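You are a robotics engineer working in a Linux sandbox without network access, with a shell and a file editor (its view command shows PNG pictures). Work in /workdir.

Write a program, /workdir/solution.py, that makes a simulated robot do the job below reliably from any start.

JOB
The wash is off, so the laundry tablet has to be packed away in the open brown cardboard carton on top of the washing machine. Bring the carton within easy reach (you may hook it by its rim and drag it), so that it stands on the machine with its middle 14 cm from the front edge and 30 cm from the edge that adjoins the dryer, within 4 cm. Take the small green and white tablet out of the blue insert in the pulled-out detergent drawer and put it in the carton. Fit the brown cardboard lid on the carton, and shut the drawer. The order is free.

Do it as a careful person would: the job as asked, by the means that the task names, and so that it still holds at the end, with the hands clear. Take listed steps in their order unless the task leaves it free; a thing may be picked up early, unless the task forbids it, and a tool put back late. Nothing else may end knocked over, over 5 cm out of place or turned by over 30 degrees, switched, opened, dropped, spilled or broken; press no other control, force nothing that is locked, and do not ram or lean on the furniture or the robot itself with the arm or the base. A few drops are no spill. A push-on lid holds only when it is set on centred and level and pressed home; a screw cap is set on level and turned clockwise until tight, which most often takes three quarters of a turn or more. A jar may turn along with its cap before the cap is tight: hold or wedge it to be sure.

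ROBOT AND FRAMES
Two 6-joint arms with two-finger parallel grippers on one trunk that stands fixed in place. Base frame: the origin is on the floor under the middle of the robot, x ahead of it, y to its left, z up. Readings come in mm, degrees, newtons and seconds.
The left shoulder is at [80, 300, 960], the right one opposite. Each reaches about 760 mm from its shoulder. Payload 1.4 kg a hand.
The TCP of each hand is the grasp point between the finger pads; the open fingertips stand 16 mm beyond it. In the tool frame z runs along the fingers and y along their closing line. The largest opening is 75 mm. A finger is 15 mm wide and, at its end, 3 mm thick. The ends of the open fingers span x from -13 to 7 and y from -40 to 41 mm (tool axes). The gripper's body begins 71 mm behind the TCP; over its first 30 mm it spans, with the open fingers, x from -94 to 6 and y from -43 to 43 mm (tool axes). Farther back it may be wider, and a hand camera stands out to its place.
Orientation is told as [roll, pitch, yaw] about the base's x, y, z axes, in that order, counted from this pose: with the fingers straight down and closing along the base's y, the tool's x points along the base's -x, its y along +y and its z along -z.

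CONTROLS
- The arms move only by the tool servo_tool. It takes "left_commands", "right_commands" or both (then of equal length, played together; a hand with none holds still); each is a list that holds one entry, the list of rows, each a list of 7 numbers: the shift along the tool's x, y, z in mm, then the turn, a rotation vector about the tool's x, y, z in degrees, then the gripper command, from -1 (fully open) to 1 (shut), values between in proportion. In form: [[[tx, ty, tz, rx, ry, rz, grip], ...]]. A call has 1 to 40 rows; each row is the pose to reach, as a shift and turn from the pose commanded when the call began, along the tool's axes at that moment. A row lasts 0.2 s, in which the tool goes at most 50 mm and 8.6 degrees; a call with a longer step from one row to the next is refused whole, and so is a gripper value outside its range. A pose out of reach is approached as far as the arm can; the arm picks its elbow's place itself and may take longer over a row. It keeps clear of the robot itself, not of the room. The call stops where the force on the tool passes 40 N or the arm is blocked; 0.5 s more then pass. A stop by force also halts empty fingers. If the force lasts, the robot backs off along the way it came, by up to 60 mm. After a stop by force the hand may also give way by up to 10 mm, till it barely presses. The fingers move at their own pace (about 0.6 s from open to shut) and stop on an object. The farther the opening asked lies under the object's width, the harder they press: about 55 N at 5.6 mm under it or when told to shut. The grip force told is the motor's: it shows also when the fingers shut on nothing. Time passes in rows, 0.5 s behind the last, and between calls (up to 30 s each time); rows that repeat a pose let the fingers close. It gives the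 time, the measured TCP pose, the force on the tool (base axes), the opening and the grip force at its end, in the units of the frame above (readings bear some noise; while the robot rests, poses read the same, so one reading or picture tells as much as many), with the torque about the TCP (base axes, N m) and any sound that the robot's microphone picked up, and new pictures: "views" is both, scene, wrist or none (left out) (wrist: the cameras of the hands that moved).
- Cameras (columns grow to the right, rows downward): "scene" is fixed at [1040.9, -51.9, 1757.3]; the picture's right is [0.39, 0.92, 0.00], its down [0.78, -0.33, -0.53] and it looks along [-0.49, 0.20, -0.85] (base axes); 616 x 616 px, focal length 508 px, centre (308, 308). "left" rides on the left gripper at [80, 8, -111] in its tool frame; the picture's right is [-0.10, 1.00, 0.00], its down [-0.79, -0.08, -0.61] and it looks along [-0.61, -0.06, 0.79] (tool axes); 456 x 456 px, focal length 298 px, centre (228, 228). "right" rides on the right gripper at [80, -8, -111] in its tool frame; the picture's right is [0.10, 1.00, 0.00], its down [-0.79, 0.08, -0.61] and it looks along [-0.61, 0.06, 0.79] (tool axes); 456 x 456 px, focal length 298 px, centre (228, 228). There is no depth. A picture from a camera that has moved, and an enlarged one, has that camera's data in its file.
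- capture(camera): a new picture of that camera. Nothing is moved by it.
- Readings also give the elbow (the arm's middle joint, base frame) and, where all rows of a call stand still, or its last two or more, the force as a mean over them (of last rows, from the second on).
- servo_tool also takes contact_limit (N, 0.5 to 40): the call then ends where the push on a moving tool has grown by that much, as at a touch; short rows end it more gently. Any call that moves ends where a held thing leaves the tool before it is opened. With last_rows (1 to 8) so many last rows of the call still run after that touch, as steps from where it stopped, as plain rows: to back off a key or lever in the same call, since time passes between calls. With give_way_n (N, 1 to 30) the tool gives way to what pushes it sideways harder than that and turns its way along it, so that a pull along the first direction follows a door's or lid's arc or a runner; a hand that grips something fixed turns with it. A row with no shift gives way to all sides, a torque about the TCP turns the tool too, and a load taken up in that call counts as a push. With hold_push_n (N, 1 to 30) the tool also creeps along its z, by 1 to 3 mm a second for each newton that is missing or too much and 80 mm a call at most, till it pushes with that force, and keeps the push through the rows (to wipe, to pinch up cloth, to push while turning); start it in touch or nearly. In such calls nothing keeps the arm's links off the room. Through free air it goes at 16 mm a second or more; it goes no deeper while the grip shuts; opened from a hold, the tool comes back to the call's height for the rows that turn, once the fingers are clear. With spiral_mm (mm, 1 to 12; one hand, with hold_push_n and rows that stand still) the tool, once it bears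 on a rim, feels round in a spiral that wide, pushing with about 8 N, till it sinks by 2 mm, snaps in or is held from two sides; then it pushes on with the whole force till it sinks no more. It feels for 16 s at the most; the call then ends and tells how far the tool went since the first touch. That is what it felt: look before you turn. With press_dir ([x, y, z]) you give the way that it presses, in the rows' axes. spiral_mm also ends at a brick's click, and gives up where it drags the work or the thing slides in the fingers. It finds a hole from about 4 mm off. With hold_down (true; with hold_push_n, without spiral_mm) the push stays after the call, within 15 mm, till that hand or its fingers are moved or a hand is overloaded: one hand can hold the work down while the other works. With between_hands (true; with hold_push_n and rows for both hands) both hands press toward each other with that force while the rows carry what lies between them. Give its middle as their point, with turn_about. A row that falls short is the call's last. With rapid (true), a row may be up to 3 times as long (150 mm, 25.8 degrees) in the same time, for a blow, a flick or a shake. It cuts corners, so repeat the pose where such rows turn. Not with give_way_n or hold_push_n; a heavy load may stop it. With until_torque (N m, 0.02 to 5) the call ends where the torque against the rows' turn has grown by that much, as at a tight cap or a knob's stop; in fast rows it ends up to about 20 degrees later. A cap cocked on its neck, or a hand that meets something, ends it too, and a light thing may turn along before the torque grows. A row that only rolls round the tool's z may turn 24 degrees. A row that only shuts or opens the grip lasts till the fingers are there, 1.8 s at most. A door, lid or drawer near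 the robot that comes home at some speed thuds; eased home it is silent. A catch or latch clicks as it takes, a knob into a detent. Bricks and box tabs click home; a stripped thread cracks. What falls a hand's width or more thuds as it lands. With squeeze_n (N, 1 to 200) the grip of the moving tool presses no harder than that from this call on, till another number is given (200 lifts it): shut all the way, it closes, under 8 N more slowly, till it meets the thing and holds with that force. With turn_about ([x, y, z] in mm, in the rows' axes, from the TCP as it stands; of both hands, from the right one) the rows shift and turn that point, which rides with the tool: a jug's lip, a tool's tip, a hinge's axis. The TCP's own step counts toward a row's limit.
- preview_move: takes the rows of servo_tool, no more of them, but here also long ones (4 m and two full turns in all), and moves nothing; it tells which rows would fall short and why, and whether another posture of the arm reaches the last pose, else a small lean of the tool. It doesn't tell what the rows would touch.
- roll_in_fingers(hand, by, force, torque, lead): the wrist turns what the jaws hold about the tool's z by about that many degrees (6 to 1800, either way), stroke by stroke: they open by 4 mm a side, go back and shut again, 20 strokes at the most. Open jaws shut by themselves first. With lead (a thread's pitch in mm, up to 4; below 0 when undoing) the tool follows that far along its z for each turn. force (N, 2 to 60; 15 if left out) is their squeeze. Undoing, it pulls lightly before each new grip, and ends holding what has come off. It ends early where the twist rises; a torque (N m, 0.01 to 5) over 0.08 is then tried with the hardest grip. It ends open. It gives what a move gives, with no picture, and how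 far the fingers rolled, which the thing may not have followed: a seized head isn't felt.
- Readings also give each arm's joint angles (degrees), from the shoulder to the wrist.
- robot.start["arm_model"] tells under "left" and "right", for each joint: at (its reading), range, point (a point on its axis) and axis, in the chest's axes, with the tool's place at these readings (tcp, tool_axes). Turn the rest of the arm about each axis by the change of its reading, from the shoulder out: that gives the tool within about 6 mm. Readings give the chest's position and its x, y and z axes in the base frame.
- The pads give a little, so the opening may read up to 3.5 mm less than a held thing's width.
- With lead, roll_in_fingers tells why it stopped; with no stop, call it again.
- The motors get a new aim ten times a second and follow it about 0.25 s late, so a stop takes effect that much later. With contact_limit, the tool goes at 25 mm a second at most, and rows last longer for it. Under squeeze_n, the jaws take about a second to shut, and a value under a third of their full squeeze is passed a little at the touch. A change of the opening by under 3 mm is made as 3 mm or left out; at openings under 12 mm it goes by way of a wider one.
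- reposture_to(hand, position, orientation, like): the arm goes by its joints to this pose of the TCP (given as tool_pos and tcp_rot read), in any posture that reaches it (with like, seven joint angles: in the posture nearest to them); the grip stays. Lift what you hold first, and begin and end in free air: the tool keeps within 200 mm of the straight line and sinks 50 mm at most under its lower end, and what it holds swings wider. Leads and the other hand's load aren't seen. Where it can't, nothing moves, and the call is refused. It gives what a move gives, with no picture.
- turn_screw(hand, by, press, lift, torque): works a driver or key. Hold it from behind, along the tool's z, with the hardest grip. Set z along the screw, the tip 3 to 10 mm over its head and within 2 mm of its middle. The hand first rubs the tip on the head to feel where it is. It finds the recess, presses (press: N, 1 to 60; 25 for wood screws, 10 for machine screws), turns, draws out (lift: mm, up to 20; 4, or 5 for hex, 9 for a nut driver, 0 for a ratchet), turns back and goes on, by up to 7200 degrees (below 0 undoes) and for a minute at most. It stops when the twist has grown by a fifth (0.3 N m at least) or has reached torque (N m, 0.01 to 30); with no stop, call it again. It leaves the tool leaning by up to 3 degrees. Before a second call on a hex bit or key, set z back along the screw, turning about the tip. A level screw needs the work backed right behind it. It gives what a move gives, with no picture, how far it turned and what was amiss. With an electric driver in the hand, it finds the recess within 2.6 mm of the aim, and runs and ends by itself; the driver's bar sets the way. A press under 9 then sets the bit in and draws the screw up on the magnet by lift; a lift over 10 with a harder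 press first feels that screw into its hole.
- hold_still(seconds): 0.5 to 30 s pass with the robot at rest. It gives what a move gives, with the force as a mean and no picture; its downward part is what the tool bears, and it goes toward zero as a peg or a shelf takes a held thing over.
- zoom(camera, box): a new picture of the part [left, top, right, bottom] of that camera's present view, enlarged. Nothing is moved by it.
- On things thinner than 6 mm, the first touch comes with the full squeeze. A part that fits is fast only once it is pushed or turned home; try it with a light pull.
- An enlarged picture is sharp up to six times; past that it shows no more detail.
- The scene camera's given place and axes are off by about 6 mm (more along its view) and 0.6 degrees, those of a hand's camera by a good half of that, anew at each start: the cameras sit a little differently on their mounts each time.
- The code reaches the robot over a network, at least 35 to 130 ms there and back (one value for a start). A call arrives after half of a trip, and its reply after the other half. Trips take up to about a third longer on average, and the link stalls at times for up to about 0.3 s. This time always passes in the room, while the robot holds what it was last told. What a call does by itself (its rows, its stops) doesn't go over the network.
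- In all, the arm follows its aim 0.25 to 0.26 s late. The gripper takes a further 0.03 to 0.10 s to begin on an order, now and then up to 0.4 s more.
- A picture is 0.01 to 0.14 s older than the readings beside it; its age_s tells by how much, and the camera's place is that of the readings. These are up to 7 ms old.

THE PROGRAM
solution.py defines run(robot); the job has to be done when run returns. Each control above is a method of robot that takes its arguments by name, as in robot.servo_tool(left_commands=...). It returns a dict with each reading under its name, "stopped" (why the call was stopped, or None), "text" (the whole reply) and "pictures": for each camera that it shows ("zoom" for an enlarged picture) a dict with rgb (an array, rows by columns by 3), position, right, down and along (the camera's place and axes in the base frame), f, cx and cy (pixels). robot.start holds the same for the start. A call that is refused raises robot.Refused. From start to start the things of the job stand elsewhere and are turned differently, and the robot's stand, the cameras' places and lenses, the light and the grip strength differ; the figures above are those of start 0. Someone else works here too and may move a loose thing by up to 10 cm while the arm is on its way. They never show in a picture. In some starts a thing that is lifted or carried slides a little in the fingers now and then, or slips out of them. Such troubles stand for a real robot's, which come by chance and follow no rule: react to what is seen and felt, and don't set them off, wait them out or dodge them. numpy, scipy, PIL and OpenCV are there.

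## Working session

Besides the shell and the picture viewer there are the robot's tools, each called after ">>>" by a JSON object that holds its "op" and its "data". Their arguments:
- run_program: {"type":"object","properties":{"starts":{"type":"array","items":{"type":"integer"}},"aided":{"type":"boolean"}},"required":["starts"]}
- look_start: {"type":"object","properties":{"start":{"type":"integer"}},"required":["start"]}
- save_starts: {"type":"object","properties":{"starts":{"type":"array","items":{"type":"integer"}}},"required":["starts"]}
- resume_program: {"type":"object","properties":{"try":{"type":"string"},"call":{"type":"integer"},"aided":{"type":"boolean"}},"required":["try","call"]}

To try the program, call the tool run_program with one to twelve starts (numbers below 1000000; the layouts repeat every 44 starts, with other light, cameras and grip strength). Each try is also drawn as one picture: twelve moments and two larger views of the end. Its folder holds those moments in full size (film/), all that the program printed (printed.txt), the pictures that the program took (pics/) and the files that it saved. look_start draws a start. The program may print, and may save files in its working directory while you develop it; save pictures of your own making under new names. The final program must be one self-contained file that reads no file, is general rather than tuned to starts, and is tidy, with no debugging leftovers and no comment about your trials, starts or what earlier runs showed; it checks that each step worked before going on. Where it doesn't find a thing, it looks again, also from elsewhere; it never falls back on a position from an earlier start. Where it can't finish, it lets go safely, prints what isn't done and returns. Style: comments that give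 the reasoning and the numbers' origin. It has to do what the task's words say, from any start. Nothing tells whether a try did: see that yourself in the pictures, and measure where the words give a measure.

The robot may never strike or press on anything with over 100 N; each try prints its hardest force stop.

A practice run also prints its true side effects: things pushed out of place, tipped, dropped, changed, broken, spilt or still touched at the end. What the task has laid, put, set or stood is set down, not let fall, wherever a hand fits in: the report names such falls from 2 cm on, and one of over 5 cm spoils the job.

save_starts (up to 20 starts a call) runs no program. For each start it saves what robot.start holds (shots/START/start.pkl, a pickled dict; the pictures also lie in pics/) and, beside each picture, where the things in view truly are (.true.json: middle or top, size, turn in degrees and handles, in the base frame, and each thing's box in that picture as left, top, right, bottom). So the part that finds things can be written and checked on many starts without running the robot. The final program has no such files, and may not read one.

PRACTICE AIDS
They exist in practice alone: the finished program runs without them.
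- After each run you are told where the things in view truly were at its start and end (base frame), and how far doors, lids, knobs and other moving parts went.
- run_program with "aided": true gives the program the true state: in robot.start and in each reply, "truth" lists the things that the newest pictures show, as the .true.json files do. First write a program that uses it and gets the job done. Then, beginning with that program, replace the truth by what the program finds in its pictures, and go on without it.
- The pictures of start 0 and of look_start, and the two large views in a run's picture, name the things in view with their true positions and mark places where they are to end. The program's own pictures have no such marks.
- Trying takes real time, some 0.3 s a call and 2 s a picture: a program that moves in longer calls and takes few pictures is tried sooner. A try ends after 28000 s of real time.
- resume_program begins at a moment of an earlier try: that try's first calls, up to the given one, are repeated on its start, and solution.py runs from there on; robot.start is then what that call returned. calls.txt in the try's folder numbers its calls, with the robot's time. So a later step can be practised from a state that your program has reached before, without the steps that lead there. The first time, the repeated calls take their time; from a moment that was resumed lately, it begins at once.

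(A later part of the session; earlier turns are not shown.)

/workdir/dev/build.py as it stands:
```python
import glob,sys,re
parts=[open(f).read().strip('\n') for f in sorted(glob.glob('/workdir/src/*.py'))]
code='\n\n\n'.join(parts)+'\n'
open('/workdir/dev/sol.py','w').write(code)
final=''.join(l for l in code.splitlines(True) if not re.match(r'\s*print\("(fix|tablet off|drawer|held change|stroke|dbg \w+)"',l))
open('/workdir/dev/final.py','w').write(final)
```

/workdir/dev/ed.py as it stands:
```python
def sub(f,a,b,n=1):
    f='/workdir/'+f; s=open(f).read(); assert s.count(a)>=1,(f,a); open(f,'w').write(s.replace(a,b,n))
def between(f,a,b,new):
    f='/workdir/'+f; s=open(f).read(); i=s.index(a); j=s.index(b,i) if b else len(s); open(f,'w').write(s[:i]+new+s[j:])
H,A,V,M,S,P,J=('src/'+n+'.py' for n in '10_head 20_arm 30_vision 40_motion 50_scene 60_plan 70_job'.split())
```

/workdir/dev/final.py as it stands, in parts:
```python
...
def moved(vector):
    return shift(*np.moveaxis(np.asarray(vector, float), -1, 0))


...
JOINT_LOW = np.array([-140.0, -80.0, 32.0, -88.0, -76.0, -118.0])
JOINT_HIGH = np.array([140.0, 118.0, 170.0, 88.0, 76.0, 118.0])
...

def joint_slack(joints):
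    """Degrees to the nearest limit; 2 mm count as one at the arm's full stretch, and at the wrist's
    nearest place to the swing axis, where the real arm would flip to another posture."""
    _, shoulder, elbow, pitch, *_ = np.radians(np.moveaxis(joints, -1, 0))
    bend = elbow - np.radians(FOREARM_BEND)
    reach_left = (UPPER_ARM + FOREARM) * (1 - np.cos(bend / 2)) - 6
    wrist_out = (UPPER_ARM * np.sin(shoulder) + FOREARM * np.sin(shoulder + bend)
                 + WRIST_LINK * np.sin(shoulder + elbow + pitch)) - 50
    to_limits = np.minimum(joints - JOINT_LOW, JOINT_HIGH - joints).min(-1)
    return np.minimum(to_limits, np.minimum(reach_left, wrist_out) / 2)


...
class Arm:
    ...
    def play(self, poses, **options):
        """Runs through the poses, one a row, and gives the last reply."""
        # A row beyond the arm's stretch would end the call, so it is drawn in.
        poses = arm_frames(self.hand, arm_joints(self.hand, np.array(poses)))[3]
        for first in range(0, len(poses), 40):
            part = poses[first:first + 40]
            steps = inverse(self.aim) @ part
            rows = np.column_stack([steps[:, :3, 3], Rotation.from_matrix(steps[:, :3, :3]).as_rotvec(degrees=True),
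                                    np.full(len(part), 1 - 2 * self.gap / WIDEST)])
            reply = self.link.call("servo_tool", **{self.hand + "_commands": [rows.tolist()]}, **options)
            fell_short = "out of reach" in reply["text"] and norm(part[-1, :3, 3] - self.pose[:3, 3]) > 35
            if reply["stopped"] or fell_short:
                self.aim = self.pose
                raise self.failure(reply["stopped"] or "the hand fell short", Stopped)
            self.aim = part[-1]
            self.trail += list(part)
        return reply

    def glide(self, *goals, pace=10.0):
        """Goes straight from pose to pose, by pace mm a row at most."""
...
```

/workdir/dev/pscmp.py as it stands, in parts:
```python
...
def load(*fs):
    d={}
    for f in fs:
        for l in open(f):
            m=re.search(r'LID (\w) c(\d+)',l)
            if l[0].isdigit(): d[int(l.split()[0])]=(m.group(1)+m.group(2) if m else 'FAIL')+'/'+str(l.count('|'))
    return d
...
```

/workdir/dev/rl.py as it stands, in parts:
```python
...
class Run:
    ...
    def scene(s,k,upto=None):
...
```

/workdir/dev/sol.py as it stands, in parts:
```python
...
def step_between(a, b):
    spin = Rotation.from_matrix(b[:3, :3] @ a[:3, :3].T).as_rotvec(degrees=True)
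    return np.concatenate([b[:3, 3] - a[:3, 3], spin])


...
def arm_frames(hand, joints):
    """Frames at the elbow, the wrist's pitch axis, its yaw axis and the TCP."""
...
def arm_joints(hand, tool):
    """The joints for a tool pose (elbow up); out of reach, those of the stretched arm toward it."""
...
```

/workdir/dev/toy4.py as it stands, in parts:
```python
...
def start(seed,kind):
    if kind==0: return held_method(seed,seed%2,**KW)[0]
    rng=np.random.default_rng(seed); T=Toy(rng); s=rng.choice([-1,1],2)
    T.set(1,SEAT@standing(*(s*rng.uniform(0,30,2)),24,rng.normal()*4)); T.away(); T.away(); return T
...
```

```bash
cd /workdir; sed -n 1,128p src/60_plan.py; sed -n 296,432p src/60_plan.py
```

```text
# ---------------------------------------------------------------- planning

# A plan for one hand: its cost, the arm, and the tool's poses in their order.
Plan = namedtuple("Plan", "cost arm poses")
NO_PLAN = Plan(np.inf, None, None)

WALL_GAP = 50.0                             # opening round the carton's wall: 24 mm a side
LID_GAP = 62.0                              # and round the lid's edge: 18 mm a side
LID_BITE = 19.0                             # how far the fingertips reach in under and over the lid
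OVERHANG = 30.0                             # of the lid as it is laid on: the finger stays outside
PAST_TOUCH = 10.0                           # it is lowered this far past where it should meet the rim
NUDGE_GAP = 16.0                            # two tips, one over the other, can't both miss a skirt
STAND_OFF = 16.0                            # the fingertips may truly be this far ahead of their reading
NEAR_GOAL, GOOD_ENOUGH = 25.0, 32.0         # the rest of the 40 mm is for the errors of measuring
NEAR_STAGE = 17.0
ROOMY = 16.0                                # a plan that costs less has about half its margins to spare


def cheapest(arm, paths, cost):
    if not cost.size:
        return NO_PLAN
    best = np.unravel_index(np.argmin(cost), cost.shape)
    return Plan(cost[best], arm, paths[best])


def cheapest_few(cost, most=None):
    """The places of the finite costs, the cheapest first."""
    return np.argsort(cost)[:np.isfinite(cost).sum()][:most]


def best_of(plans):
    return min(plans, key=lambda plan: plan.cost, default=NO_PLAN)


def backed(tools, back, up):
    return shift(z=up) @ tools @ shift(z=-back)


def tip_at(spots, axes, inset=0.0):
    """Tool poses that put the point inset mm behind the fingertips on the spots."""
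    return moved(spots) @ axes @ shift(z=inset - TIP)


def off_axis(tools, point):
    """Degrees between a point and the axis of the hand's camera."""
    sight = placed(inverse(tools @ HAND_CAMERA), [point])[..., 0, :]
    return np.degrees(np.arccos(sight[..., 2] / norm(sight)))


def wall_grasps():
    """Pinches of the carton's walls in its frame, the TCP 13 mm under the rim, and their costs."""
    side, along, slant, roll = combinations((0, 90, 180, 270), np.linspace(-1, 1, 9), np.arange(21, 160, 6), (0, 180))
    length, width = (np.where(side % 180, CARTON[1 - i], CARTON[i]) / 2 for i in (0, 1))
    grasps = (turn("z", side) @ shift(along * (length - 24), width - CARD / 2, CARTON[2] / 2 - 13)
              @ pointing(0, slant, roll))
    room = hand_room(grasps, hollow(np.eye(4), CARTON, CARD), WALL_GAP)
    cost = tight(room - 6, 12) + 2 * along ** 2 + np.abs(slant - 90) / 25
    return grasps[np.isfinite(cost)], cost[np.isfinite(cost)]


def lid_grasps():
    """Pinches of the lid's edge in its frame: the grasps, the way out through that edge, and costs."""
    edge, along, slant, roll = combinations((0, 90, 180, 270), (-1, -0.7, -0.35, 0, 0.35, 0.7, 1),
                                            np.arange(-45, 46, 15), (-90, 90))
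    depth, length = (np.where(edge % 180, LID[1 - i], LID[i]) / 2 for i in (0, 1))
    frame = turn("z", edge)
    grasps = frame @ shift(depth, along * (length - 14)) @ pointing(180 + slant, 0, roll) @ shift(z=LID_BITE - TIP)
    out = frame[:, :3, 0].round()
    room = hand_room(askew(0 * out, OVERHANG * out) @ grasps, hollow(np.eye(4), CARTON, CARD), WIDEST)
    cost = (tight(room - 5, 6) + tight(hand_room(grasps, [(np.eye(4), LID)], LID[2], FINGERS) - 12, 10)
            + (slant / 20) ** 2 + 2 * along ** 2 + 8 * along ** 4)
    good = np.isfinite(cost)
    return grasps[good], out[good], cost[good]


def lid_fittings(out, tilt=10):
    """The four ways (..., 4, stages, 4, 4) to lay on the lid held toward out, in the carton's frame.

    It leans to one side by more than the skirt's height and comes down 14 mm beyond that wall, till
    its far skirt has surely met the rim.  It is tilted down about that, so that the side skirt gets
    a deep hold, and drawn 8 mm past the touch, which pulls the carton square.  Then it is levelled
    while the pull goes on, so that the other skirt passes its wall.
    """
    lean, beyond, fall, over_rim = np.array([(25, 14, 10, 38), (25, 14, 10, -PAST_TOUCH), (25, 14, tilt, -1),
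                                             (25, -8, tilt, -1), (0, -22, tilt, tilt - SKIRT)]).T[..., None]
    out = out[..., None, None, :] * np.array([1, 1, -1, -1])[:, None, None]
    side = np.cross([0, 0, 1], out) * np.array([1, -1, 1, -1])[:, None, None]
    lids = askew(fall * out + lean * side, OVERHANG * out + beyond * side)
    return shift(z=(over_rim + SKIRT - fall)[:, 0]) @ lids @ turn("z", np.array([[0], [0], [180], [180]]))


def fitting_sides(carton, lids):
    """For one such way, the carton's side that the lid overhangs, and that which it leans to at first."""
    first, last = (inverse(carton) @ lids[[0, -1]])[:, :3, 3] * [1, 1, 0]
    side = ((first - last) / norm(first - last)).round()
    return np.cross([0, 0, 1], side) * np.sign(np.cross([0, 0, 1], side) @ last), side


class Planner:
    """Searches hand poses and places for the things.  It moves nothing."""

    def __init__(self, scene, arms):
        self.scene, self.arms = scene, list(arms.values())
        self.wall_grasps, self.lid_grasps = wall_grasps(), lid_grasps()

    def on_machine(self, x, y, height, yaw):
        """Upright poses at places in the machine's frame; the yaw counts in the base frame."""
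        x, y = np.broadcast_arrays(x, y)
        return standing(*placed(self.scene.machine, np.stack([x, y, 0 * x + height], -1)).T, yaw)

    def rest(self, arm):
        """Folded poses clear of the work, those first that hide the least of it from the camera."""
        scene = self.scene
        swing, shoulder, elbow = combinations(np.arange(-100, 101, 20.0), (-50, -30, -15), (80, 105, 130))
        joints = np.stack([swing, shoulder, elbow, 0 * swing + 70, 0 * swing, 0 * swing], -1)
        x, y, z = combinations(np.linspace(LEFT - 40, RIGHT - 40, 9), np.linspace(-40, BACK - 20, 9), (TOP - 40, RIM))
        work = placed(scene.machine, np.stack([x, y, z], -1))
        centres, radii = arm_balls(arm.hand, joints, WIDEST)
        # The other arm needs the room over the top and along its edges, and that where its forearm crosses.
        rooms = [block((LEFT - 80, -40, TOP - 40), (RIGHT, BACK - 100, RIM + 150), scene.machine),
                 block((150, -250, TOP), (600, 250, RIM + 200))]
        apart = (distance_to(rooms, centres) - radii).min(-1)
        cost = (200 * scene.hidden(centres, radii, work) + np.abs(swing) / 25 + np.maximum(80 - apart, 0) / 8
                + tight(arm.clearance(joints, scene.blocks(arm), WIDEST) - 25, 30) + tight(joint_slack(joints), 30))
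        return arm_frames(arm.hand, joints[cheapest_few(cost)])[3]

    # -- sliding and dragging


    # -- the lid

    def lid_picks(self, arm, lids, margin):
        """For each place of the lid and each grasp: the poses to look from, before it, on it and lifted,
        and a cost.  Till the hand's camera has looked, the lower finger stays above the machine."""
        grasps, _, cost = self.lid_grasps
        dips = np.array([3.0, 12.0])
        tools = shift(z=3) @ lids[:, None, None] @ grasps[:, None] @ turn("x", np.outer(grasps[:, 2, 1], dips))
        tips, along = (tools @ shift(z=TIP))[..., :3, 3], tools[..., :3, 2]
        # Fingers that point along the machine's edge come down well beside it, lest the lower one land on it.
        away = self.scene.inset(tips)[..., None] - self.scene.inset(tips[..., None, :] + np.eye(3))
        beside = moved(18 * (away - (away * along).sum(-1, keepdims=True) * along) * [1, 1, 0]) @ tools
        paths = np.stack([backed(beside, 50, 50), backed(beside, 45, 0), tools, backed(tools, 0, 85)], -3)
        rating = np.full(tools.shape[:3], np.inf)
        over = self.scene.inset(tips) < -8
        blocks = self.scene.blocks(arm, lid=False, carton=False)
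        rating[over] = 2 * arm.rate(paths[over], blocks, LID_GAP, 3 + margin, margin)
        # The robot refuses to near its beam, and the hand's error may add 20 mm toward that.
        rating += dips / 4 + 2 * tight(hand_room(paths[..., 1:3, :, :], [block(*BEAM)], LID_GAP).min(-1) - 25, 30)
        best = np.argmin(rating, -1)
        return np.take_along_axis(paths, best[..., None, None, None, None], 2)[:, :, 0], rating.min(-1) + cost

    def nudge(self, carton, lid, out, length):
        """Fingertips that push the lid's skirt on one side in by a length: clear of it, close, and done."""
        along, aside, dip, roll = combinations((-0.25, 0, 0.25), np.arange(-165, 181, 15),
                                               (4, 12, 22, 34, 48, 62, 76), (-90, 90))
        cost = 60 * along ** 2 + (dip / 28) ** 2
        # A lid that is turned on the carton is pushed toward the end that stands out.
        along = np.clip(along - 0.15 * wrapped(yaw_of(lid) - yaw_of(carton), 180), -0.7, 0.7)
        inward = -carton[:3, :3] @ out
        lid = lid @ turn("z", 180 * (lid[:3, 0] @ carton[:3, 0] < 0))
        spots = placed(lid, (out + along[:, None] * np.cross([0, 0, 1], out)) * LID / 2)
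        axes = pointing(np.degrees(np.arctan2(inward[1], inward[0])) + aside, dip, roll)
        # Fingers that come from the side or from above touch with their flanks.
        askance = 1 - axes[:, :3, 2] @ inward
        touch = tip_at(spots - np.outer(10 * np.minimum(askance, 1), inward), axes)
        paths = moved(np.outer((-2 * STAND_OFF, -STAND_OFF, length), inward)) @ touch[:, None]
        cost += 12 * askance + tight(1.35 - askance, 0.3) + 15 * (off_axis(paths[:, 0], lid[:3, 3]) > 60)
        cost += tight(hand_room(touch, [(lid, LID), (carton, CARTON)], NUDGE_GAP, FINGER_ENDS) - 5, 10)
        paths, cost = paths[np.isfinite(cost)], cost[np.isfinite(cost)]
        return best_of(cheapest(arm, paths, cost + arm.rate(paths, self.scene.blocks(arm, carton=False, lid=False),
                                                            NUDGE_GAP, 14)) for arm in self.arms)

    def seating_way(self, sides):
        """A way for the lid, still askew and taking the carton along, to where a low side can be reached."""
        scene = self.scene
        x, y = combinations(np.arange(-20, 280, 30.0), np.arange(160, 470, 30.0))
        places = self.on_machine(x, y, TOP + CARTON[2] / 2, yaw_of(scene.carton))
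        on_carton, steps = inverse(scene.carton) @ scene.lid, (inverse(scene.carton) @ places)[:, :3, 3]
        # Moved toward a low side, the lid would slide off.
        cost = (norm(steps) / 20 + tight(scene.footing(places, CARTON) - 45, 20)
                + tight(0.3 * norm(steps) - (steps @ np.transpose(sides)).max(-1), 1))
        for i in cheapest_few(cost):
            cost[i] += min(self.nudge(places[i], places[i] @ on_carton, side, 20).cost for side in sides)
        ways = (scene.way(scene.carton, places[i], CARTON, None) for i in cheapest_few(cost))
        return next((way @ on_carton for way in ways if way is not None), None)

    def lay_lid(self, arm, grasp, out, carton):
        """The lid's poses while it is laid on, so that it can be pushed home; None if there are none."""
        best, least = None, np.inf
        blocks = self.scene.blocks(arm, carton=False, lid=False)
        for tilt, way in itertools.product((18, 14, 10), range(4)):
            lids = carton @ lid_fittings(out, tilt)[way]
            cost = arm.rate((lids @ grasp)[None], blocks, LID[2], 6)[0] - tilt
            if cost < least:
                end, side = fitting_sides(carton, lids)
                after = carton @ moved(-18 * side - 8 * end)
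                home, spare = (self.nudge(after, after @ askew(SKIRT * low, OVERHANG * low), low, OVERHANG).cost
                               for low in (end, side))
                cost += home + min(spare / 2, 8) + self.scene.off_goal(after) / 4
            if cost < least:
                best, least = lids, cost
        return best

    def yielding_way(self, lid):
        """A way for the carton to the nearest place where it lets the lid pass to a pose."""
        scene = self.scene
        passage = scene.way(scene.lid, lid, LID, None)
        if passage is None:
            return None
        x, y = combinations(np.arange(100, 361, 20.0), np.arange(160, 461, 20.0))
        places = self.on_machine(x, y, TOP + CARTON[2] / 2, yaw_of(scene.carton))
        cost = (norm(places[:, :2, 3] - scene.carton[:2, 3]) / 10 + tight(scene.footing(places, CARTON) - 40, 10)
                + tight(footprint_gap(passage[:, None], LID, places, CARTON).min(0) - 20, 15))
        ways = (scene.way(scene.carton, places[i], CARTON, (scene.lid, LID)) for i in cheapest_few(cost, 25))
        return next((way for way in ways if way is not None and np.isfinite(self.drag(way).cost)), None)

    def lid_plans(self):
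        """Where lid and carton should stand for one grasp to take the lid up and put it on.

        Yields the pick, its grasp, the way out of that and the two places, the cheapest first; a place
        is None where the thing can stay.  Places yet to be reached get wider margins, since they are
        reached only roughly.
        """
        scene = self.scene
        grasps, outs, _ = self.lid_grasps
        x, y = np.hstack([combinations(np.arange(-50, 151, 20.0), np.arange(124, 185, 10.0)),
                          combinations(np.arange(-77, -20, 10.0), np.arange(190, 460, 30.0))])
        lids = self.on_machine(x, y, TOP + LID[2] / 2, yaw_of(scene.lid))
        # A slide of a few mm would be lost in the arm's softness.
        worthwhile = (scene.footing(lids, LID) >= 23) & (norm(lids[:, :2, 3] - scene.lid[:2, 3]) > 15)
        lids = np.concatenate([[scene.lid], lids[worthwhile]])
        lid_cost = 20 + norm(lids[:, :2, 3] - scene.lid[:2, 3]) / 60 + tight(scene.footing(lids, LID) - 21, 20)
        lid_cost += [25 * (scene.way(scene.lid, lid, LID, (scene.carton, CARTON)) is None) for lid in lids]
        lid_cost[0] = tight(scene.footing(scene.lid, LID) - 4, 1)
        # Failing all places at the stage, the lid is put on elsewhere and the shut carton moved.
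        stage = scene.stage
        ring = [(0, 0), *itertools.product((10, 28, 56, 90, 130), range(0, 360, 60))]
        spot, twist = combinations(range(len(ring)), np.arange(-90, 90, 15.0))
        radius, way = np.array(ring)[spot].T
        spots = (moved(stage) @ turn("z", yaw_of(scene.machine) + way) @ shift(radius, 0, CARTON[2] / 2))[:, :3, 3]
        cartons = np.concatenate([[scene.carton], standing(*spots.T, yaw_of(scene.carton) + twist)])
        off = scene.off_stage(cartons)
        carton_cost = (np.append(0, 20 + np.abs(twist) / 8) + off / 4 + 45 * (off > NEAR_STAGE)
                       + np.maximum(scene.beyond_goal(cartons), 0) + tight(scene.footing(cartons, CARTON) - 40, 10))
        apart = footprint_gap(lids[:, None], LID, cartons, CARTON) - 12
        apart[0, 0] += 8
        base = lid_cost[:, None] + carton_cost + tight(apart, 10)

        options = []
        for arm in self.arms:
            picks, pick_cost = (np.concatenate(parts) for parts in
                                zip(self.lid_picks(arm, lids[:1], 0), self.lid_picks(arm, lids[1:], 4)))
            useful = cheapest_few(pick_cost.min(0), 70)
            if not len(useful):
                continue
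            fittings = lid_fittings(outs[useful])[:, :, (0, 1, 4)]
            paths = cartons[:, None, None, None] @ fittings @ grasps[useful, None, None]
            slack = np.append(0, np.full(len(cartons) - 1, 6))[:, None, None]
            fit_cost = arm.rate(paths, [scene.body], LID[2], 8, slack).min(-1)
            total = pick_cost[:, None, useful] + fit_cost
            for i, j in np.argwhere(np.isfinite(base + total.min(-1))):
                g = useful[np.argmin(total[i, j])]
                options.append((Plan(base[i, j] + total[i, j].min(), arm, picks[i, g]), g, i, j))
        for pick, g, i, j in sorted(options, key=lambda option: option[0].cost):
            yield pick, grasps[g], outs[g], lids[i] if i else None, cartons[j] if j else None
```

```bash
cd /workdir; cat src/70_job.py
```

```text
# ---------------------------------------------------------------- the job

CARD_SQUEEZE, LID_SQUEEZE, TABLET_SQUEEZE = 15.0, 22.0, 20.0    # N; gentle, yet well over the weights
LID_SAGGED = LID[2] - 4                     # an opening under this tells that the lid has turned in the grip
SLIDE_PUSH, HOME_PUSH = 8.0, 12.0           # N; of a fingertip on the lid
DRAWER_PUSH = 34.0                          # N; a catch takes 25 at the most, the joints' friction 8
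MOST_STEPS, MOST_SETBACKS, MOST_SHOVES = 40, 14, 6         # the job needs about 8 steps when all goes well
BREAKDOWNS = ArithmeticError, ValueError, IndexError, cv2.error     # of a fit on a picture that makes no sense


def within_reach(plan, what):
    if not np.isfinite(plan.cost):
        raise Setback(f"neither hand can reach {what}")
    return plan


class Job:
    """Looks, picks the step that is due, does it, and looks again, till nothing is left."""

    def __init__(self, robot):
        self.link = Link(robot)
        self.arms = {hand: Arm(self.link, hand) for hand in HANDS}
        self.scene = Scene(self.link, self.arms)
        self.planner = Planner(self.scene, self.arms)
        self.rests, self.stance = {}, 0
        self.ready = self.pressed = False
        self.slide_push, self.shoves, self.last_side = SLIDE_PUSH, 0, np.zeros(3)
        self.errand = None                  # while something is carried: how to put it back

    # -- deciding

    def next_step(self):
        """The step that is due, with its arguments; None when the job is done."""
        scene = self.scene
        if not scene.packed:
            return (self.seek_tablet,) if scene.tablet is None else self.packing_step()
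        if scene.drawer_out:
            return self.shut_drawer, within_reach(self.planner.push_drawer(), "the drawer")
        return self.closing_step() if scene.covered else self.covering_step()

    def as_far_as_can(self, action, way, plan_for):
        """A step for the whole way, else for its first part; the rest follows with a new grip."""
        for end in () if way is None else (len(way), 8, 6, 4):
            plan = plan_for(way[:end])
            if np.isfinite(plan.cost):
                return action, plan, way[:end]
        return None

    def carton_step(self, way):
        return self.as_far_as_can(self.drag_carton, way, self.planner.drag)

    def lid_step(self, way):
        return self.as_far_as_can(self.slide_lid, way, self.planner.slide)

    def packing_step(self):
        scene, planner = self.scene, self.planner
        # A lid far out is fetched first, since the carton at its goal may bar the way to it.
        if min(norm(scene.lid[:2, 3] - arm_base(hand)[:2]) for hand in HANDS) > 620:
            step = self.lid_step(planner.clearing_way())
            if step:
                return step
        better, worse = sorted((planner.pick_tablet(arm, scene.tablet) for arm in self.arms.values()),
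                               key=lambda pick: pick[0].cost)
        within_reach(better[0], "the tablet")
        # A hand that is far more cramped at the tablet than the other one is the last resort.
        step = None if worse[0].cost < better[0].cost + 25 else self.tablet_step([better])
        if not step and worse[0].cost < np.inf:
            step = self.tablet_step([better, worse])
        step = step or self.lid_step(planner.clearing_way())
        if not step:
            raise Setback("no way is found to bring tablet and carton together")
        return step

    def tablet_step(self, picks):
        scene, planner = self.scene, self.planner
        puts = [planner.put_tablet(plan.arm, scene.carton, width + 16).cost for plan, width, _ in picks]
        direct = (self.pack_tablet, *picks[np.argmin(puts)]) if min(puts) < np.inf else None
        if min(puts) < ROOMY:
            return direct
        # Where the hand would be cramped in the carton, that is first brought nearer.
        return (self.carton_step(planner.packing_way([(plan.arm, width + 16) for plan, width, _ in picks]))
                or direct or self.relay_step(*picks[0]))

    def relay_step(self, plan, width, play):
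        """Where one hand reaches the tablet and only the other the carton, it is passed by way of the top."""
        scene, planner = self.scene, self.planner
        other = next(arm for arm in self.arms.values() if arm is not plan.arm)
        relay = planner.relay_tablet(plan, width + 16, other)
        if relay is None or norm(relay[-1, :3, 3] - scene.tablet[:3, 3]) < 40:
            return None
        if planner.put_tablet(other, scene.carton, TABLET[0] + 16).cost < np.inf:
            return self.pack_tablet, plan, width, play, relay
        return self.carton_step(planner.packing_way([(other, TABLET[0] + 16)], relay))

    def covering_step(self):
        scene, planner = self.scene, self.planner

        def carton_way(to, lid):
            return scene.way(scene.carton, to, CARTON, (lid, LID))

        def lid_way(to, carton):
            return scene.way(scene.lid, to, LID, (carton, CARTON))

        for pick, grasp, out, lid, carton in itertools.islice(planner.lid_plans(), 150):
            if planner.lay_lid(pick.arm, grasp, out, scene.carton if carton is None else carton) is None:
                continue
            if lid is None and carton is None:
                return self.put_lid_on, pick, grasp, out
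            # Where both have to move, one goes first, past the other, which must then have a way too.
            step = None
            if lid is not None and (carton is None or carton_way(carton, lid) is not None):
                step = self.lid_step(lid_way(lid, scene.carton))
            if not step and carton is not None and (lid is None or lid_way(lid, carton) is not None):
                step = self.carton_step(carton_way(carton, scene.lid))
            if not step and lid is not None and lid_way(lid, scene.carton) is None:
                step = self.carton_step(planner.yielding_way(lid))
            if step:
                return step
        raise Setback("no way is found to put the lid on")

    def closing_step(self):
        scene, planner = self.scene, self.planner
        if not scene.seated:
            return self.seating_step()
        if not self.pressed:
            return self.press_lid, within_reach(planner.slide((scene.carton @ SEAT)[None]), "the lid")
        off = scene.off_goal(scene.carton)
        # Once it has been moved shut, the carton is left alone wherever it is surely good enough.
        if off < (GOOD_ENOUGH if self.shoves else NEAR_GOAL):
            return None
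        self.shoves += 1
        seat = scene.carton @ SEAT
        goal = planner.on_machine(*GOAL[:, None], seat[2, 3], yaw_of(seat))[0]
        step = self.lid_step(scene.way(seat, goal, LID, None)) if self.shoves <= MOST_SHOVES else None
        if step is None and off > GOOD_ENOUGH:
            raise Setback("no way is found to bring the shut carton to its place")
        return step

    def seating_step(self):
        scene = self.scene
        offset = (inverse(scene.carton) @ scene.lid)[:3, 3]
        # Lying level on the rim, the lid has to go in from where it overhangs.
        sides = scene.low_sides() or [np.sign(offset[i]) * np.eye(3)[i] for i in (0, 1)]
        options = [(self.planner.nudge(scene.carton, scene.lid, side, max(side @ offset, 0) + 10), side)
                   for side in sides]
        # Two low sides take turns, since one may jam the other.
        plan, side = min(options, key=lambda option: option[0].cost + 100 * (option[1] @ self.last_side > 0))
        self.last_side = side
        step = (self.nudge_lid, plan, side) if plan.cost < np.inf else self.lid_step(self.planner.seating_way(sides))
        if not step:
            raise Setback("neither hand can reach the lid's low side")
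        return step

    # -- between the steps

    def stand_back(self):
        """Folds the empty arms away, out of the camera's sight; another stance gives it another view."""
        if self.errand:
            self.end_errand(done=False)
        for arm in self.arms.values():
            if arm.hand not in self.rests:
                self.rests[arm.hand] = self.planner.rest(arm)
            rest = self.rests[arm.hand][3 * self.stance % len(self.rests[arm.hand])]
            if norm(step_between(arm.aim, rest)) > 1:
                arm.travel(rest, self.scene.blocks(arm))

    def get_bearings(self):
        """The hands start low over the things; they rise by the shoulder alone before they swing."""
        scene = self.scene
        for arm in self.arms.values():
            scene.hand_view(arm)
            joints = arm_joints(arm.hand, arm.aim)
            joints[1] = max(joints[1] - 14, -40)
            arm.glide(arm_frames(arm.hand, joints)[3], pace=25)
        if scene.locate():
            scene.carton, scene.lid = scene.sight_boxes()
            scene.sight_soap()
            self.stand_back()
            self.ready = scene.locate()
        if not self.ready:
            raise Unseen("the machine with its open drawer isn't to be seen")

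    def approach(self, plan, gap, thing):
        """Brings the hand before a thing; gives the plan's poses as it has to aim them to meet that."""
        arm, scene = plan.arm, self.scene
        arm.grip(gap)
        arm.travel(plan.poses[0], scene.blocks(arm))
        if not scene.stands_still(thing):
            raise Setback(f"the {thing} has been moved")
        arm.settle(plan.poses[0])
        return moved(scene.hand_error(arm, scene.hand_view(arm), thing, plan.poses[1, :3, 3])) @ plan.poses

    @contextmanager
    def visit(self, plan, gap, thing, leave):
        """Approaches a thing and, whatever happens there, takes the hand away empty."""
        arm, poses = plan.arm, self.approach(plan, gap, thing)
        try:
            yield poses
        finally:
            if arm.gap != gap:
                arm.grip(gap)
            arm.glide(leave(arm.aim), pace=15)

    def take(self, arm, poses, width, squeeze, blocks, across=None, check=None):
        """Takes a thing by the poses (before, on, lifted), and notes how to put it back.

        For the lid, across leads from the side that is held to the far one, and check tells how far
        off the fingers have shut; if that is much, they shut anew.  Gives the tool's pose as they did.
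        """
        before, on, lifted = poses
        gap = arm.gap
        arm.reach(before)
        lead = step_between(before, arm.aim)            # noted in free air, since a touch spoils it
        try:
            for mendings_left in (2, 1, 0):
                arm.reach(on)
                arm.grip(0, squeeze_n=squeeze)
                error = check() if check and mendings_left else np.zeros(3)
                if norm(error) < 6:
                    break
                arm.grip(gap)
                on, lifted = moved(-error) @ [on, lifted]
            if abs(arm.opening - width) > 7:
                raise arm.failure("the fingers missed")
            gripped, on = arm.pose, arm.aim
            arm.glide(nudged(lifted, lead))
            arm.settle(lifted, within=8, at_worst=np.inf)
        except Setback:
            arm.grip(gap)
            arm.glide(nudged(before, lead))
            raise
        arm.trail = [arm.aim]
        self.errand = arm, gap, (nudged(before, lead), on, arm.aim), blocks, across
        return gripped

    def end_errand(self, done=True):
        """After a setback the hand goes back the way it came, and what it holds goes back to its place."""
        arm, gap, (before, on, lifted), blocks, across = self.errand
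        if not done:
            trail, arm.trail = arm.trail, []
            arm.glide(arm.aim, *trail[::-1], pace=20)
        if arm.holding:
            if across is not None and arm.opening < LID_SAGGED:
                self.right_lid(arm, on, across)
            else:
                arm.travel(lifted, blocks(), pace=25)
            arm.glide(on)
            arm.grip(gap)
            arm.glide(before)
        self.errand, arm.load = None, arm.load[:0]

    def right_lid(self, arm, on, across):
        """If the grip loosens, the lid swings down till its skirt lies flat between the fingers.

        Its lower end is stood where that lay before, and the hand comes down round it in an arc,
        bearing on it lightly; fingers that point upward help to start that.  Once the lid leans well,
        the fingers open, lest they squeeze it out, and the lower one lets it down.
        """
        length, angles = norm(across), np.radians(np.arange(90, 45, -10))
        axis = np.cross(across / length, [0, 0, 1])
        for rise in (24, 16, 8, 0):
            arc = [nudged(on, np.append((1 - np.cos(angle)) * across + [0, 0, np.sin(angle) * (length - 36)],
                                        np.sin(angle) * rise * axis)) for angle in angles]
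            if joint_slack(arm_joints(arm.hand, np.array(arc))).min() > 0:
                break
        arm.glide(*(shift(z=RIM + length + 25 - pose[2, 3]) @ pose for pose in (arm.aim, arc[0])), pace=15)
        arm.glide(*arc, pace=7)
        arm.grip(LID_GAP)
        arm.glide(shift(z=22) @ on, pace=7)

    # -- the steps

    def seek_tablet(self):
        """Where the scene camera can't see the tablet, a hand's camera looks from above."""
        scene = self.scene
        view, insert = scene.overview, scene.insert[:3, 3] - [0, 0, INSERT[2] / 2]
        rim = sorted(placed(scene.carton, corners(CARTON)[1::2]), key=view.depth)
        behind = [("carton", view.on_level(view.pixels(corner), TOP)) for corner in rim[1:]]
        for thing, place in (("insert", insert), ("carton", scene.carton[:3, 3] - [0, 0, 30]), *behind,
                             ("insert", insert + 45 * scene.machine[:3, 1])):
            plan = self.planner.peek(place)
            if np.isfinite(plan.cost):
                plan.arm.grip(WIDEST)
                plan.arm.travel(plan.poses[0], scene.blocks(plan.arm))
                view = scene.hand_view(plan.arm)
                scene.hand_error(plan.arm, view, thing, place)
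                scene.note_tablet(scene.sight_tablet(view))
                if scene.tablet is not None:
                    return
        raise Unseen("the tablet isn't to be seen")

    def drag_carton(self, plan, way):
        arm, scene = plan.arm, self.scene
        with self.visit(plan, WALL_GAP, "carton", lambda tool: backed(tool, 40, 35)) as (before, on, *_):
            arm.reach(before, on)
            arm.grip(0, squeeze_n=CARD_SQUEEZE)
            held = way @ inverse(way[0]) @ arm.pose
            scene.carton = way[-1]
            arm.glide(*(arm.offset(pose) for pose in held), pace=14)
            arm.settle(held[-1], within=4)
            # The closing fingers have shifted the carton by the arm's error, so the camera sees it home.
            for _ in range(2):
                now = scene.measure(way[-1], CARTON, SLID_SPREAD, [(scene.lid, LID)])
                if now is None or not 5 < displacement(now, way[-1]) < 60:
                    break
                arm.reach(way[-1] @ inverse(levelled(now, CARTON)) @ arm.pose)

    @contextmanager
    def pressing(self, plan, force):
        """A fingertip bears on the lid with about that force; yields the commands for its way."""
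        arm, up, along = plan.arm, np.eye(3)[2], plan.poses[1, :3, 2]
        # Far out the arm gives way by 0.9 mm a newton, and the soft wrist by 3 more across the fingers.
        lever = np.clip(norm((plan.poses[1, :3, 3] - arm_base(arm.hand))[:2]) / 480, 0.7, 1)
        give = force * (0.9 * lever ** 2 * up + 3.0 * (up - along[2] * along))
        with self.visit(plan, 0, "lid", lambda tool: moved(give + 34 * up) @ tool) as (_, *touch, _):
            arm.reach(shift(z=14) @ touch[0])
            commands = [moved(-give) @ arm.offset(pose) for pose in touch]
            arm.glide(commands[0], pace=7)
            lead = arm.aim[:3, 3] - arm.pose[:3, 3]
            yield commands
            # The arm is still bent by the friction and would fling the lid on as the finger lifts.
            arm.glide(moved((arm.pose[:3, 3] + lead - arm.aim[:3, 3]) * [1, 1, 0]) @ arm.aim, pace=12)

    def slide_lid(self, plan, way):
        """Slides the lid, and the carton if it is on that.  It lags, so the camera sees it home."""
        arm, scene = plan.arm, self.scene
        with self.pressing(plan, self.slide_push) as commands:
            for _ in range(6):
                start, was = arm.pose[:3, 3], scene.lid[:3, 3]
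                arm.glide(*commands, pace=12)
                step = (arm.pose[:3, 3] - start) * [1, 1, 0]
                if not scene.follow_lid(step) or norm(scene.lid[:3, 3] - was) < 0.6 * norm(step) - 5:
                    self.slide_push = min(self.slide_push + 2, HOME_PUSH)
                    arm.shun(plan.poses[1])
                    raise Setback("the finger has slipped on the lid")
                miss = (way[-1, :3, 3] - scene.lid[:3, 3]) * [1, 1, 0]
                if not 5 < norm(miss) < 70:
                    break
                commands = [moved(miss) @ arm.aim]

    def nudge_lid(self, plan, side):
        """Pushes a low skirt in, by strokes, till the one opposite drops or the carton goes along instead."""
        arm, scene = plan.arm, self.scene
        start, level = scene.carton, not scene.low_sides()
        inward = -start[:3, :3] @ side
        with self.visit(plan, NUDGE_GAP, "lid", lambda tool: moved(-35 * inward) @ tool) as (clear, close, _):
            arm.reach(clear)
            arm.shun(arm.pose)              # if it has to be done again, then in another way
            arm.glide(arm.offset(close), pace=8)
            for _ in range(5):
                # The skirt rises as it goes in; fingers that kept their height would jam it.
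                stroke = max((scene.carton[:3, 3] - scene.lid[:3, 3]) @ inward, 0) + 8
                arm.glide(moved(stroke * (inward + [0, 0, 0.2])) @ arm.aim, pace=8)
                if not scene.measure_covered([scene.carton]) or scene.seated or displacement(scene.carton, start) > 12:
                    break
                print("stroke", round(stroke), (inverse(scene.carton) @ scene.lid)[:3, 3].round())
                if not level and not any(low @ side > 0 for low in scene.low_sides()):
                    break

    def press_lid(self, plan):
        with self.pressing(plan, HOME_PUSH):
            self.pressed = True

    def pack_tablet(self, plan, width, play, relay=None):
        """Takes the tablet to the carton, or by the poses of a relay to where the other hand can get it."""
        arm, scene = plan.arm, self.scene
        above, near, on = self.approach_tablet(plan, width + play)
        arm.reach(above)                    # a slanting way down could meet the insert's rim
        self.take(arm, (near, on, above), width, TABLET_SQUEEZE, lambda: scene.blocks(arm))
        arm.load = np.array([[0, 0, TIP - 7, 20.0]])
        if relay is None:
            entry, *down = self.hold_tablet_over_carton(arm, width + 16)
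        else:
            entry, *down = relay
            arm.travel(entry, scene.blocks(arm), pace=28)
        arm.reach(entry)
        arm.glide(*(arm.offset(pose) for pose in down), pace=8)
        arm.settle(down[-1], within=4, at_worst=22)         # the tablet may meet the floor early
        scene.packed = relay is None and arm.holding
        arm.grip(width + 14)
        arm.glide(*(arm.offset(pose) for pose in [*down[-2::-1], entry]), pace=12)
        self.end_errand()

    def approach_tablet(self, plan, gap):
        """Like approach.  The insert tells the error in height better than the small tablet in it does."""
        arm, scene = plan.arm, self.scene
        expected = scene.tablet[:3, 3]
        arm.grip(gap)
        arm.travel(plan.poses[0], scene.blocks(arm))
        arm.settle(plan.poses[0])
        view, in_insert = scene.hand_view(arm), scene.in_drawer(expected)
        # From a flat hand the insert's wall hides the tablet, and a part of it doesn't tell its place.
        whole = scene.sight_tablet(view, WHOLE) if in_insert else None
        hint = np.zeros(3) if whole is None else (whole[:3, 3] - expected) * [1, 1, 0]
        fix = scene.hand_error(arm, view, "insert" if in_insert else "tablet", expected, hint)
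        scene.tablet = None                 # whatever comes of this, it has to be found anew
        whole = scene.sight_tablet(view, WHOLE)
        seen = whole if in_insert else scene.sight_tablet(view, 0.1)
        if not in_insert if seen is None else norm(seen[:2, 3] - expected[:2]) > 28:
            raise arm.failure("the tablet isn't where it was")
        print("tablet off", None if seen is None else (seen[:3, 3] - expected).round(1), whole is not None)
        return moved(fix + (0 if whole is None else (whole[:3, 3] - expected) * [1, 1, 0])) @ plan.poses

    def hold_tablet_over_carton(self, arm, gap):
        """Carries the tablet to where the carton now is; gives the poses from there to its floor."""
        scene = self.scene
        for _ in range(3):
            plan = self.planner.put_tablet(arm, scene.carton, gap)
            if not np.isfinite(plan.cost):
                break
            arm.travel(plan.poses[0], scene.blocks(arm), pace=28)
            if scene.stands_still("carton"):
                arm.settle(plan.poses[0])
                return moved(scene.hand_error(arm, scene.hand_view(arm), "carton", plan.poses[2, :3, 3])) @ plan.poses
            scene.find_carton()
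        raise Setback("the carton has been moved too far to put the tablet in")

    def shut_drawer(self, plan):
        """Pushes the drawer in, and on till its catch is heard or the push is firm."""
        arm, scene = plan.arm, self.scene
        inward = scene.machine[:3, 1]
        with self.visit(plan, 0, "drawer", lambda _: moved(-45 * inward) @ arm.offset(arm.pose)) as (before, *_, home):
            arm.reach(before)
            at_home = arm.offset(home)
            # Fingers that point along the runners are stiff, so the robot's own force stop may come first.
            with suppress(Stopped):
                reply = arm.glide(moved(-22 * inward) @ at_home, pace=9)
                for _ in range(30):
                    short = (home[:3, 3] - arm.pose[:3, 3]) @ inward
                    if norm(arm.force) > DRAWER_PUSH or ("heard" in reply and short < 20):
                        break
                    # The soft arm swerves under the push, so half of that is taken out at each step.
                    swerve = step_between(arm.pose, home)
                    swerve[:3] -= (swerve[:3] @ inward) * inward
                    step = np.interp(norm(arm.force), (12, 28), (6, 2))
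                    reply = arm.glide(moved(step * inward) @ nudged(arm.aim, swerve / 2), pace=4)
            short = (home[:3, 3] - arm.pose[:3, 3]) @ inward
            print("drawer", short.round(1), arm.force.round(1))
            arm.glide(moved(-max(short + 10, 0) * inward) @ at_home)
            # The readings may be 15 mm off, and after a stop the hand gives way by 10.
            scene.drawer_out = 0 if short < 28 else short

    def put_lid_on(self, pick, grasp, out):
        arm, scene = pick.arm, self.scene
        self.pressed = False
        look, *poses = self.approach(pick, LID_GAP, "lid")
        arm.reach(look)
        gripped = self.take(arm, poses, LID[2], LID_SQUEEZE, lambda: scene.blocks(arm, lid=False),
                            across=-scene.lid[:3, :3] @ (out * LID), check=lambda: scene.grasp_error(grasp))
        lid = scene.measure_held(pick.poses[2] @ inverse(gripped) @ arm.pose, inverse(grasp),
                                 others=[(scene.carton, CARTON)])
        lids, held = self.hold_lid_over_carton(arm, grasp, out, inverse(arm.pose) @ lid)
        self.lay_lid(arm, lids, held)
        arm.grip(WIDEST)
        arm.trail = []
        arm.glide(moved(50 * lids[-1, :3, :3] @ out) @ arm.aim, pace=8)
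        scene.lid = lids[-1]
        self.end_errand()

    def lay_lid(self, arm, lids, held):
        """The camera tells heights least well, so the rim's is taken from where the far skirt meets it."""
        carton = self.scene.carton
        end, side = fitting_sides(carton, lids)
        spot = placed(carton, [(side - end + [0, 0, 1]) * CARTON / 2 + OVERHANG * end])
        touch, *onward = lids[1:] @ inverse(held)
        arm.reach(shift(z=30) @ touch)
        arm.lower(touch)
        rise = placed(arm.pose @ inverse(touch), spot)[0, 2] - RIM - PAST_TOUCH
        print("dbg rise", rise.round(1))
        tilted, drawn, level = shift(z=rise) @ onward
        # Where the joints turn back, their friction swallows up to 2 cm of a move.
        for pose in (tilted, drawn):
            arm.reach(pose, within=4, at_worst=np.inf)
        arm.lower(level)

    def hold_lid_over_carton(self, arm, grasp, out, held):
        """Carries the lid to where the carton now is; gives its poses from there on, and that in the hand."""
        scene, planner = self.scene, self.planner
        x, y = combinations(np.linspace(-82, 82, 8), np.linspace(-52, 52, 6))
        for _ in range(3):
            # The arm's error counts in the measured grasp; failing that, the planned one has to do.
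            ways = (planner.lay_lid(arm, one, out, scene.carton) for one in (inverse(held), grasp))
            lids = next((way for way in ways if way is not None), None)
            if lids is None:
                break
            # The load is taken thicker than it is, since the arm sags on its way.
            arm.load = np.insert(placed(held, np.stack([x, y, 0 * x], -1)), 3, 27, 1)
            arm.travel(shift(z=15) @ lids[0] @ inverse(held), scene.blocks(arm, lid=False), pace=25)
            if arm.opening < LID_SAGGED:
                raise Setback("the lid has slipped in the fingers")
            arm.reach(lids[0] @ inverse(held))
            # The arm's error changes with its posture, so the lid is measured again where it counts.
            lid = scene.measure_held(arm.pose, held, behind=[(scene.carton, CARTON)])
            print("held change", step_between(arm.pose @ held, lid).round(1))
            held = inverse(arm.pose) @ lid
            now = scene.measure(scene.carton, CARTON, FLAT_SPREAD, [(lid, LID)])
            if now is not None and displacement(now, scene.carton) < 7:
                return lids, held
            scene.find_carton(lid)
            # An open carton is easily fetched back, a shut one isn't; but the lid needs its place to wait in.
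            if (scene.off_stage(scene.carton) > 25 and scene.beyond_goal(scene.carton) > -20
                    and footprint_gap(scene.carton, CARTON, scene.lid, LID) > 12):
                break
        raise Setback("the carton has been moved too far to put the lid on")

    # -- all of it

    def advance(self):
        """Looks and does one step; tells whether there was one left."""
        scene = self.scene
        if not self.ready:
            self.get_bearings()
        self.stand_back()
        scene.survey()
        scene.check_drawer()
        if not scene.covered:
            scene.find_tablet()
        step = self.next_step()
        if step is not None:
            action, *arguments = step
            action(*arguments)
        return step is not None

    def work(self):
        setbacks = 0
        for _ in range(MOST_STEPS):
            try:
                if setbacks == MOST_SETBACKS or not self.advance():
                    break
            except (Setback, *BREAKDOWNS) as setback:
                print("Setback:", setback)
                setbacks += 1
                self.stance += isinstance(setback, (Unseen, *BREAKDOWNS))
        if self.ready:
            with suppress(Setback, *BREAKDOWNS):
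                self.stand_back()
        self.report()

    def report(self):
        scene = self.scene
        placed_well = scene.carton is not None and scene.off_goal(scene.carton) < GOAL_TOLERANCE
        parts = (("the tablet isn't in the carton", scene.packed), ("the drawer isn't shut", not scene.drawer_out),
                 ("the lid isn't home", self.pressed and scene.seated), ("the carton isn't in its place", placed_well))
        missing = [words for words, done in parts if not done]
        print("Not done: " + "; ".join(missing) if missing else "Done.")


def run(robot):
    Job(robot).work()
```

```bash
cd /workdir/dev; cat > t1.py <<'EOF'
import pickle,glob,numpy as np
import sol
from sol import *
s=pickle.load(open(sorted(glob.glob('/workdir/shots/*/start.pkl'))[0],'rb'))
m=s['arm_model']['left']
print([(j['at'],j['range']) for j in (m['joints'] if 'joints' in m else m)] if isinstance(m,list) or 'joints' in m else m)
rng=np.random.default_rng(0)
ENDS=np.array([np.inf]*3+[88,np.inf,118])
for t in range(12):
    j=np.array([rng.uniform(-60,60),rng.uniform(10,70),rng.uniform(90,150),rng.choice([-1,1])*rng.uniform(90,100),rng.uniform(-60,60),rng.uniform(-125,125)])
    if j[3]>0: j[1],j[2]=rng.uniform(20,60),rng.uniform(40,80)
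    T=arm_frames('left',j)[3]; joints=j.copy(); out=[]
    for i in range(6):
        tools=arm_frames('left',np.clip(joints,-ENDS,ENDS))[3]; tools[:3,3]=T[:3,3]; joints=arm_joints('left',tools); out.append(joints[3].round(1))
    print(j.round(), out, step_between(T,arm_frames('left',joints)[3]).round(1))
EOF
OMP_NUM_THREADS=1 python3 t1.py; sed -n 1,160p ../src/10_head.py | grep -n "def \|^[A-Z_, ]* =" 
```

```text
{'at': [0.26, 52.19, 0.0, 50.99, 77.08, 89.65, -0.33], 'range': [[-148.0, 173.0], [-88.0, 118.0], [0.0, 0.0], [2.0, 175.0], [-88.0, 88.0], [2.0, 178.0], [-118.0, 118.0]], 'point': [[60.0, 300.0, -40.9], [80.0, 299.9, 0.0], [80.0, 299.9, 0.0], [288.6, 298.9, 161.8], [540.8, 297.8, 164.4], [580.0, 297.6, 90.2], [540.3, 297.6, 55.1]], 'axis': [[0.0, 0.0, -1.0], [0.0046, 1.0, 0.0], [0.0, 0.0, 0.0], [0.0046, 1.0, 0.0], [0.0046, 1.0, 0.0], [1.0, -0.0046, -0.0046], [0.0046, 0.0062, 1.0]], 'slides': [False, False, False, False, False, False, False], 'tcp': [495.7, 297.2, -75.7], 'tool_axes': [[-0.9999, 0.0103, 0.0046], [0.0103, 0.9999, -0.0062], [-0.0046, -0.0062, -1.0]]}
[ 16.  26.  92. -98.  50.  27.] [np.float64(-86.1), np.float64(-86.1), np.float64(-86.1), np.float64(-86.1), np.float64(-86.1), np.float64(-86.1)] [ 0.   0.  -0.  -2.9  9.7 -0. ]
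[ 28.  43. 146. -98. -60.  89.] [np.float64(-78.9), np.float64(-78.9), np.float64(-78.9), np.float64(-78.9), np.float64(-78.9), np.float64(-78.9)] [ 0.  -0.   0.  -4.7  9.  -0. ]
[-56.  54. 101. -95. -24. -19.] [np.float64(-85.5), np.float64(-85.5), np.float64(-85.5), np.float64(-85.5), np.float64(-85.5), np.float64(-85.5)] [-0.  -0.   0.   6.1  4.1 -0. ]
[-57.  60.  79.  96.  14. -29.] [np.float64(88.7), np.float64(88.0), np.float64(88.0), np.float64(88.0), np.float64(88.0), np.float64(88.0)] [-0.   0.   0.  -7.7 -5.1  0. ]
[22. 32. 59. 91. 27.  6.] [np.float64(86.8), np.float64(86.8), np.float64(86.8), np.float64(86.8), np.float64(86.8), np.float64(86.8)] [-0.  -0.   0.   1.3 -3.1  0. ]
[ 47.  66. 111. -96. -21.  24.] [np.float64(-84.0), np.float64(-84.0), np.float64(-84.0), np.float64(-84.0), np.float64(-84.0), np.float64(-84.0)] [ 0.   0.   0.  -5.6  5.3 -0. ]
[-19.  33. 143. -96. -50.  83.] [np.float64(-80.3), np.float64(-80.3), np.float64(-80.3), np.float64(-80.3), np.float64(-80.3), np.float64(-80.3)] [-0.  -0.  -0.   2.7  7.8 -0. ]
[ 34.  24. 143. -91. -20. -87.] [np.float64(-85.7), np.float64(-85.7), np.float64(-85.7), np.float64(-85.7), np.float64(-85.7), np.float64(-85.7)] [ 0.   0.   0.  -1.5  2.1 -0. ]
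[  -6.   43.   52.   94.  -36. -102.] [np.float64(84.1), np.float64(84.1), np.float64(84.1), np.float64(84.1), np.float64(84.1), np.float64(84.1)] [-0.   0.  -0.  -0.6 -6.   0. ]
[ 21.  22. 147. -94. -47.  32.] [np.float64(-82.1), np.float64(-82.1), np.float64(-82.1), np.float64(-82.1), np.float64(-82.1), np.float64(-82.1)] [ 0.   0.   0.  -2.   5.3 -0. ]
[ 51.  36. 147. -94.  14. 124.] [np.float64(-80.5), np.float64(-80.5), np.float64(-80.5), np.float64(-80.5), np.float64(-80.5), np.float64(-80.5)] [-0.   0.  -0.  -7.2 -1.3  0.3]
[ 54.  38. 135. -95.   4.  71.] [np.float64(-82.0), np.float64(-82.0), np.float64(-82.0), np.float64(-82.0), np.float64(-82.0), np.float64(-82.0)] [ 0.   0.   0.  -5.6  4.1 -0. ]
30:CARTON = np.array([192.0, 132.0, 96.0])
31:LID = np.array([200.0, 140.0, 25.0])
32:SOAP = np.array([80.0, 52.0, 28.0])
33:TABLET = np.array([40.0, 28.0, 18.0])
34:INSERT = np.array([110.0, 110.0, 46.0])
35:CARD = 3.0                                  # thickness of the cardboard
36:BEVEL = 1.8                                 # its folds are round, so a top face ends this much sooner
40:TOP = 850.0                                 # height of the machine's top
41:RIM = TOP + CARTON[2]
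42:LEFT, RIGHT, FRONT, BACK = -103.0, 473.0, 85.0, 554.0
43:SHOULDER = 98.0                             # the front edge is rounded; the flat top begins here
44:WALL = 600.0
45:INSERT_FLOOR, INSERT_RIM, INSERT_HALF = 745.0, 745.0 + INSERT[2], INSERT[0] / 2
46:PANEL_FACE, PANEL_TOP, PANEL_HALF = -83.0, 819.0, 85.0      # the open drawer's front
47:DRAWER_TRAVEL = 170.0
48:GOAL = np.array([RIGHT + 6 - 300, SHOULDER + 140])          # 6: that edge is rounded too
49:GOAL_TOLERANCE = 40.0
52:BEAM = np.array([[-80.0, -434.0, 793.0], [161.0, 434.0, 859.0]])
53:POSTS = ((-46.0, 26.0, 900.0, 1400.0), (0.0, 85.0, 300.0, 600.0))
54:HANDS = ("left", "right")
71:def shift(x=0.0, y=0.0, z=0.0):
78:def turn(axis, angle):
88:def moved(vector):
92:def standing(x, y, z, yaw):
96:def inverse(pose):
103:def placed(pose, points):
107:def nudged(pose, step):
115:def step_between(a, b):
120:def yaw_of(pose):
124:def wrapped(angle, period=360.0):
128:def norm(vectors):
132:def combinations(*axes):
136:def corners(size):
140:DOWN = np.diag([-1.0, 1.0, -1.0, 1.0])      # the tool's axes at roll, pitch, yaw = 0
143:def pointing(heading, dip, roll=0.0):
148:SEAT = shift(z=(CARTON[2] - LID[2]) / 2 + CARD)             # the seated lid in the carton's frame
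149:SKIRT = LID[2] - CARD
152:def askew(fall, offset, lift=0.0):
```

```bash
cd /workdir/dev; cat > e1.py <<'EOF'
from ed import *
sub(A,'''def joint_slack(joints):''','''def within_range(hand, tools):
    """The poses drawn in to the arm's stretch.  At an end of the wrist's pitch or roll, their lean gives."""
    joints = arm_joints(hand, tools)
    places = arm_frames(hand, joints)[3][..., :3, 3]
    joints[..., [3, 5]] = np.clip(joints, JOINT_LOW, JOINT_HIGH)[..., [3, 5]]
    leaned = arm_frames(hand, joints)[3]
    leaned[..., :3, 3] = places
    return arm_frames(hand, arm_joints(hand, leaned))[3]


def joint_slack(joints):''')
sub(M,'''        # A row beyond the arm's stretch would end the call, so it is drawn in.
        poses = arm_frames(self.hand, arm_joints(self.hand, np.array(poses)))[3]
''','''        poses = within_range(self.hand, np.array(poses))        # a row out of range would end the call
''')
sub(J,'''        arm.trail = []
        arm.glide(moved(50 * lids[-1, :3, :3] @ out) @ arm.aim, pace=8)
        scene.lid = lids[-1]
''','''        scene.lid, arm.trail = lids[-1], []
        arm.glide(moved(50 * lids[-1, :3, :3] @ out) @ arm.aim, pace=8)
''')
EOF
python3 e1.py; python3 build.py; awk 'length>120' final.py; python3 unused.py; grep -n "print(" final.py; cat ../solution.py
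```

```text
2334:                print("Setback:", setback)
2348:        print("Not done: " + "; ".join(missing) if missing else "Done.")
import sys; sys.path.insert(0,'/workdir/dev'); from wrap import run
```

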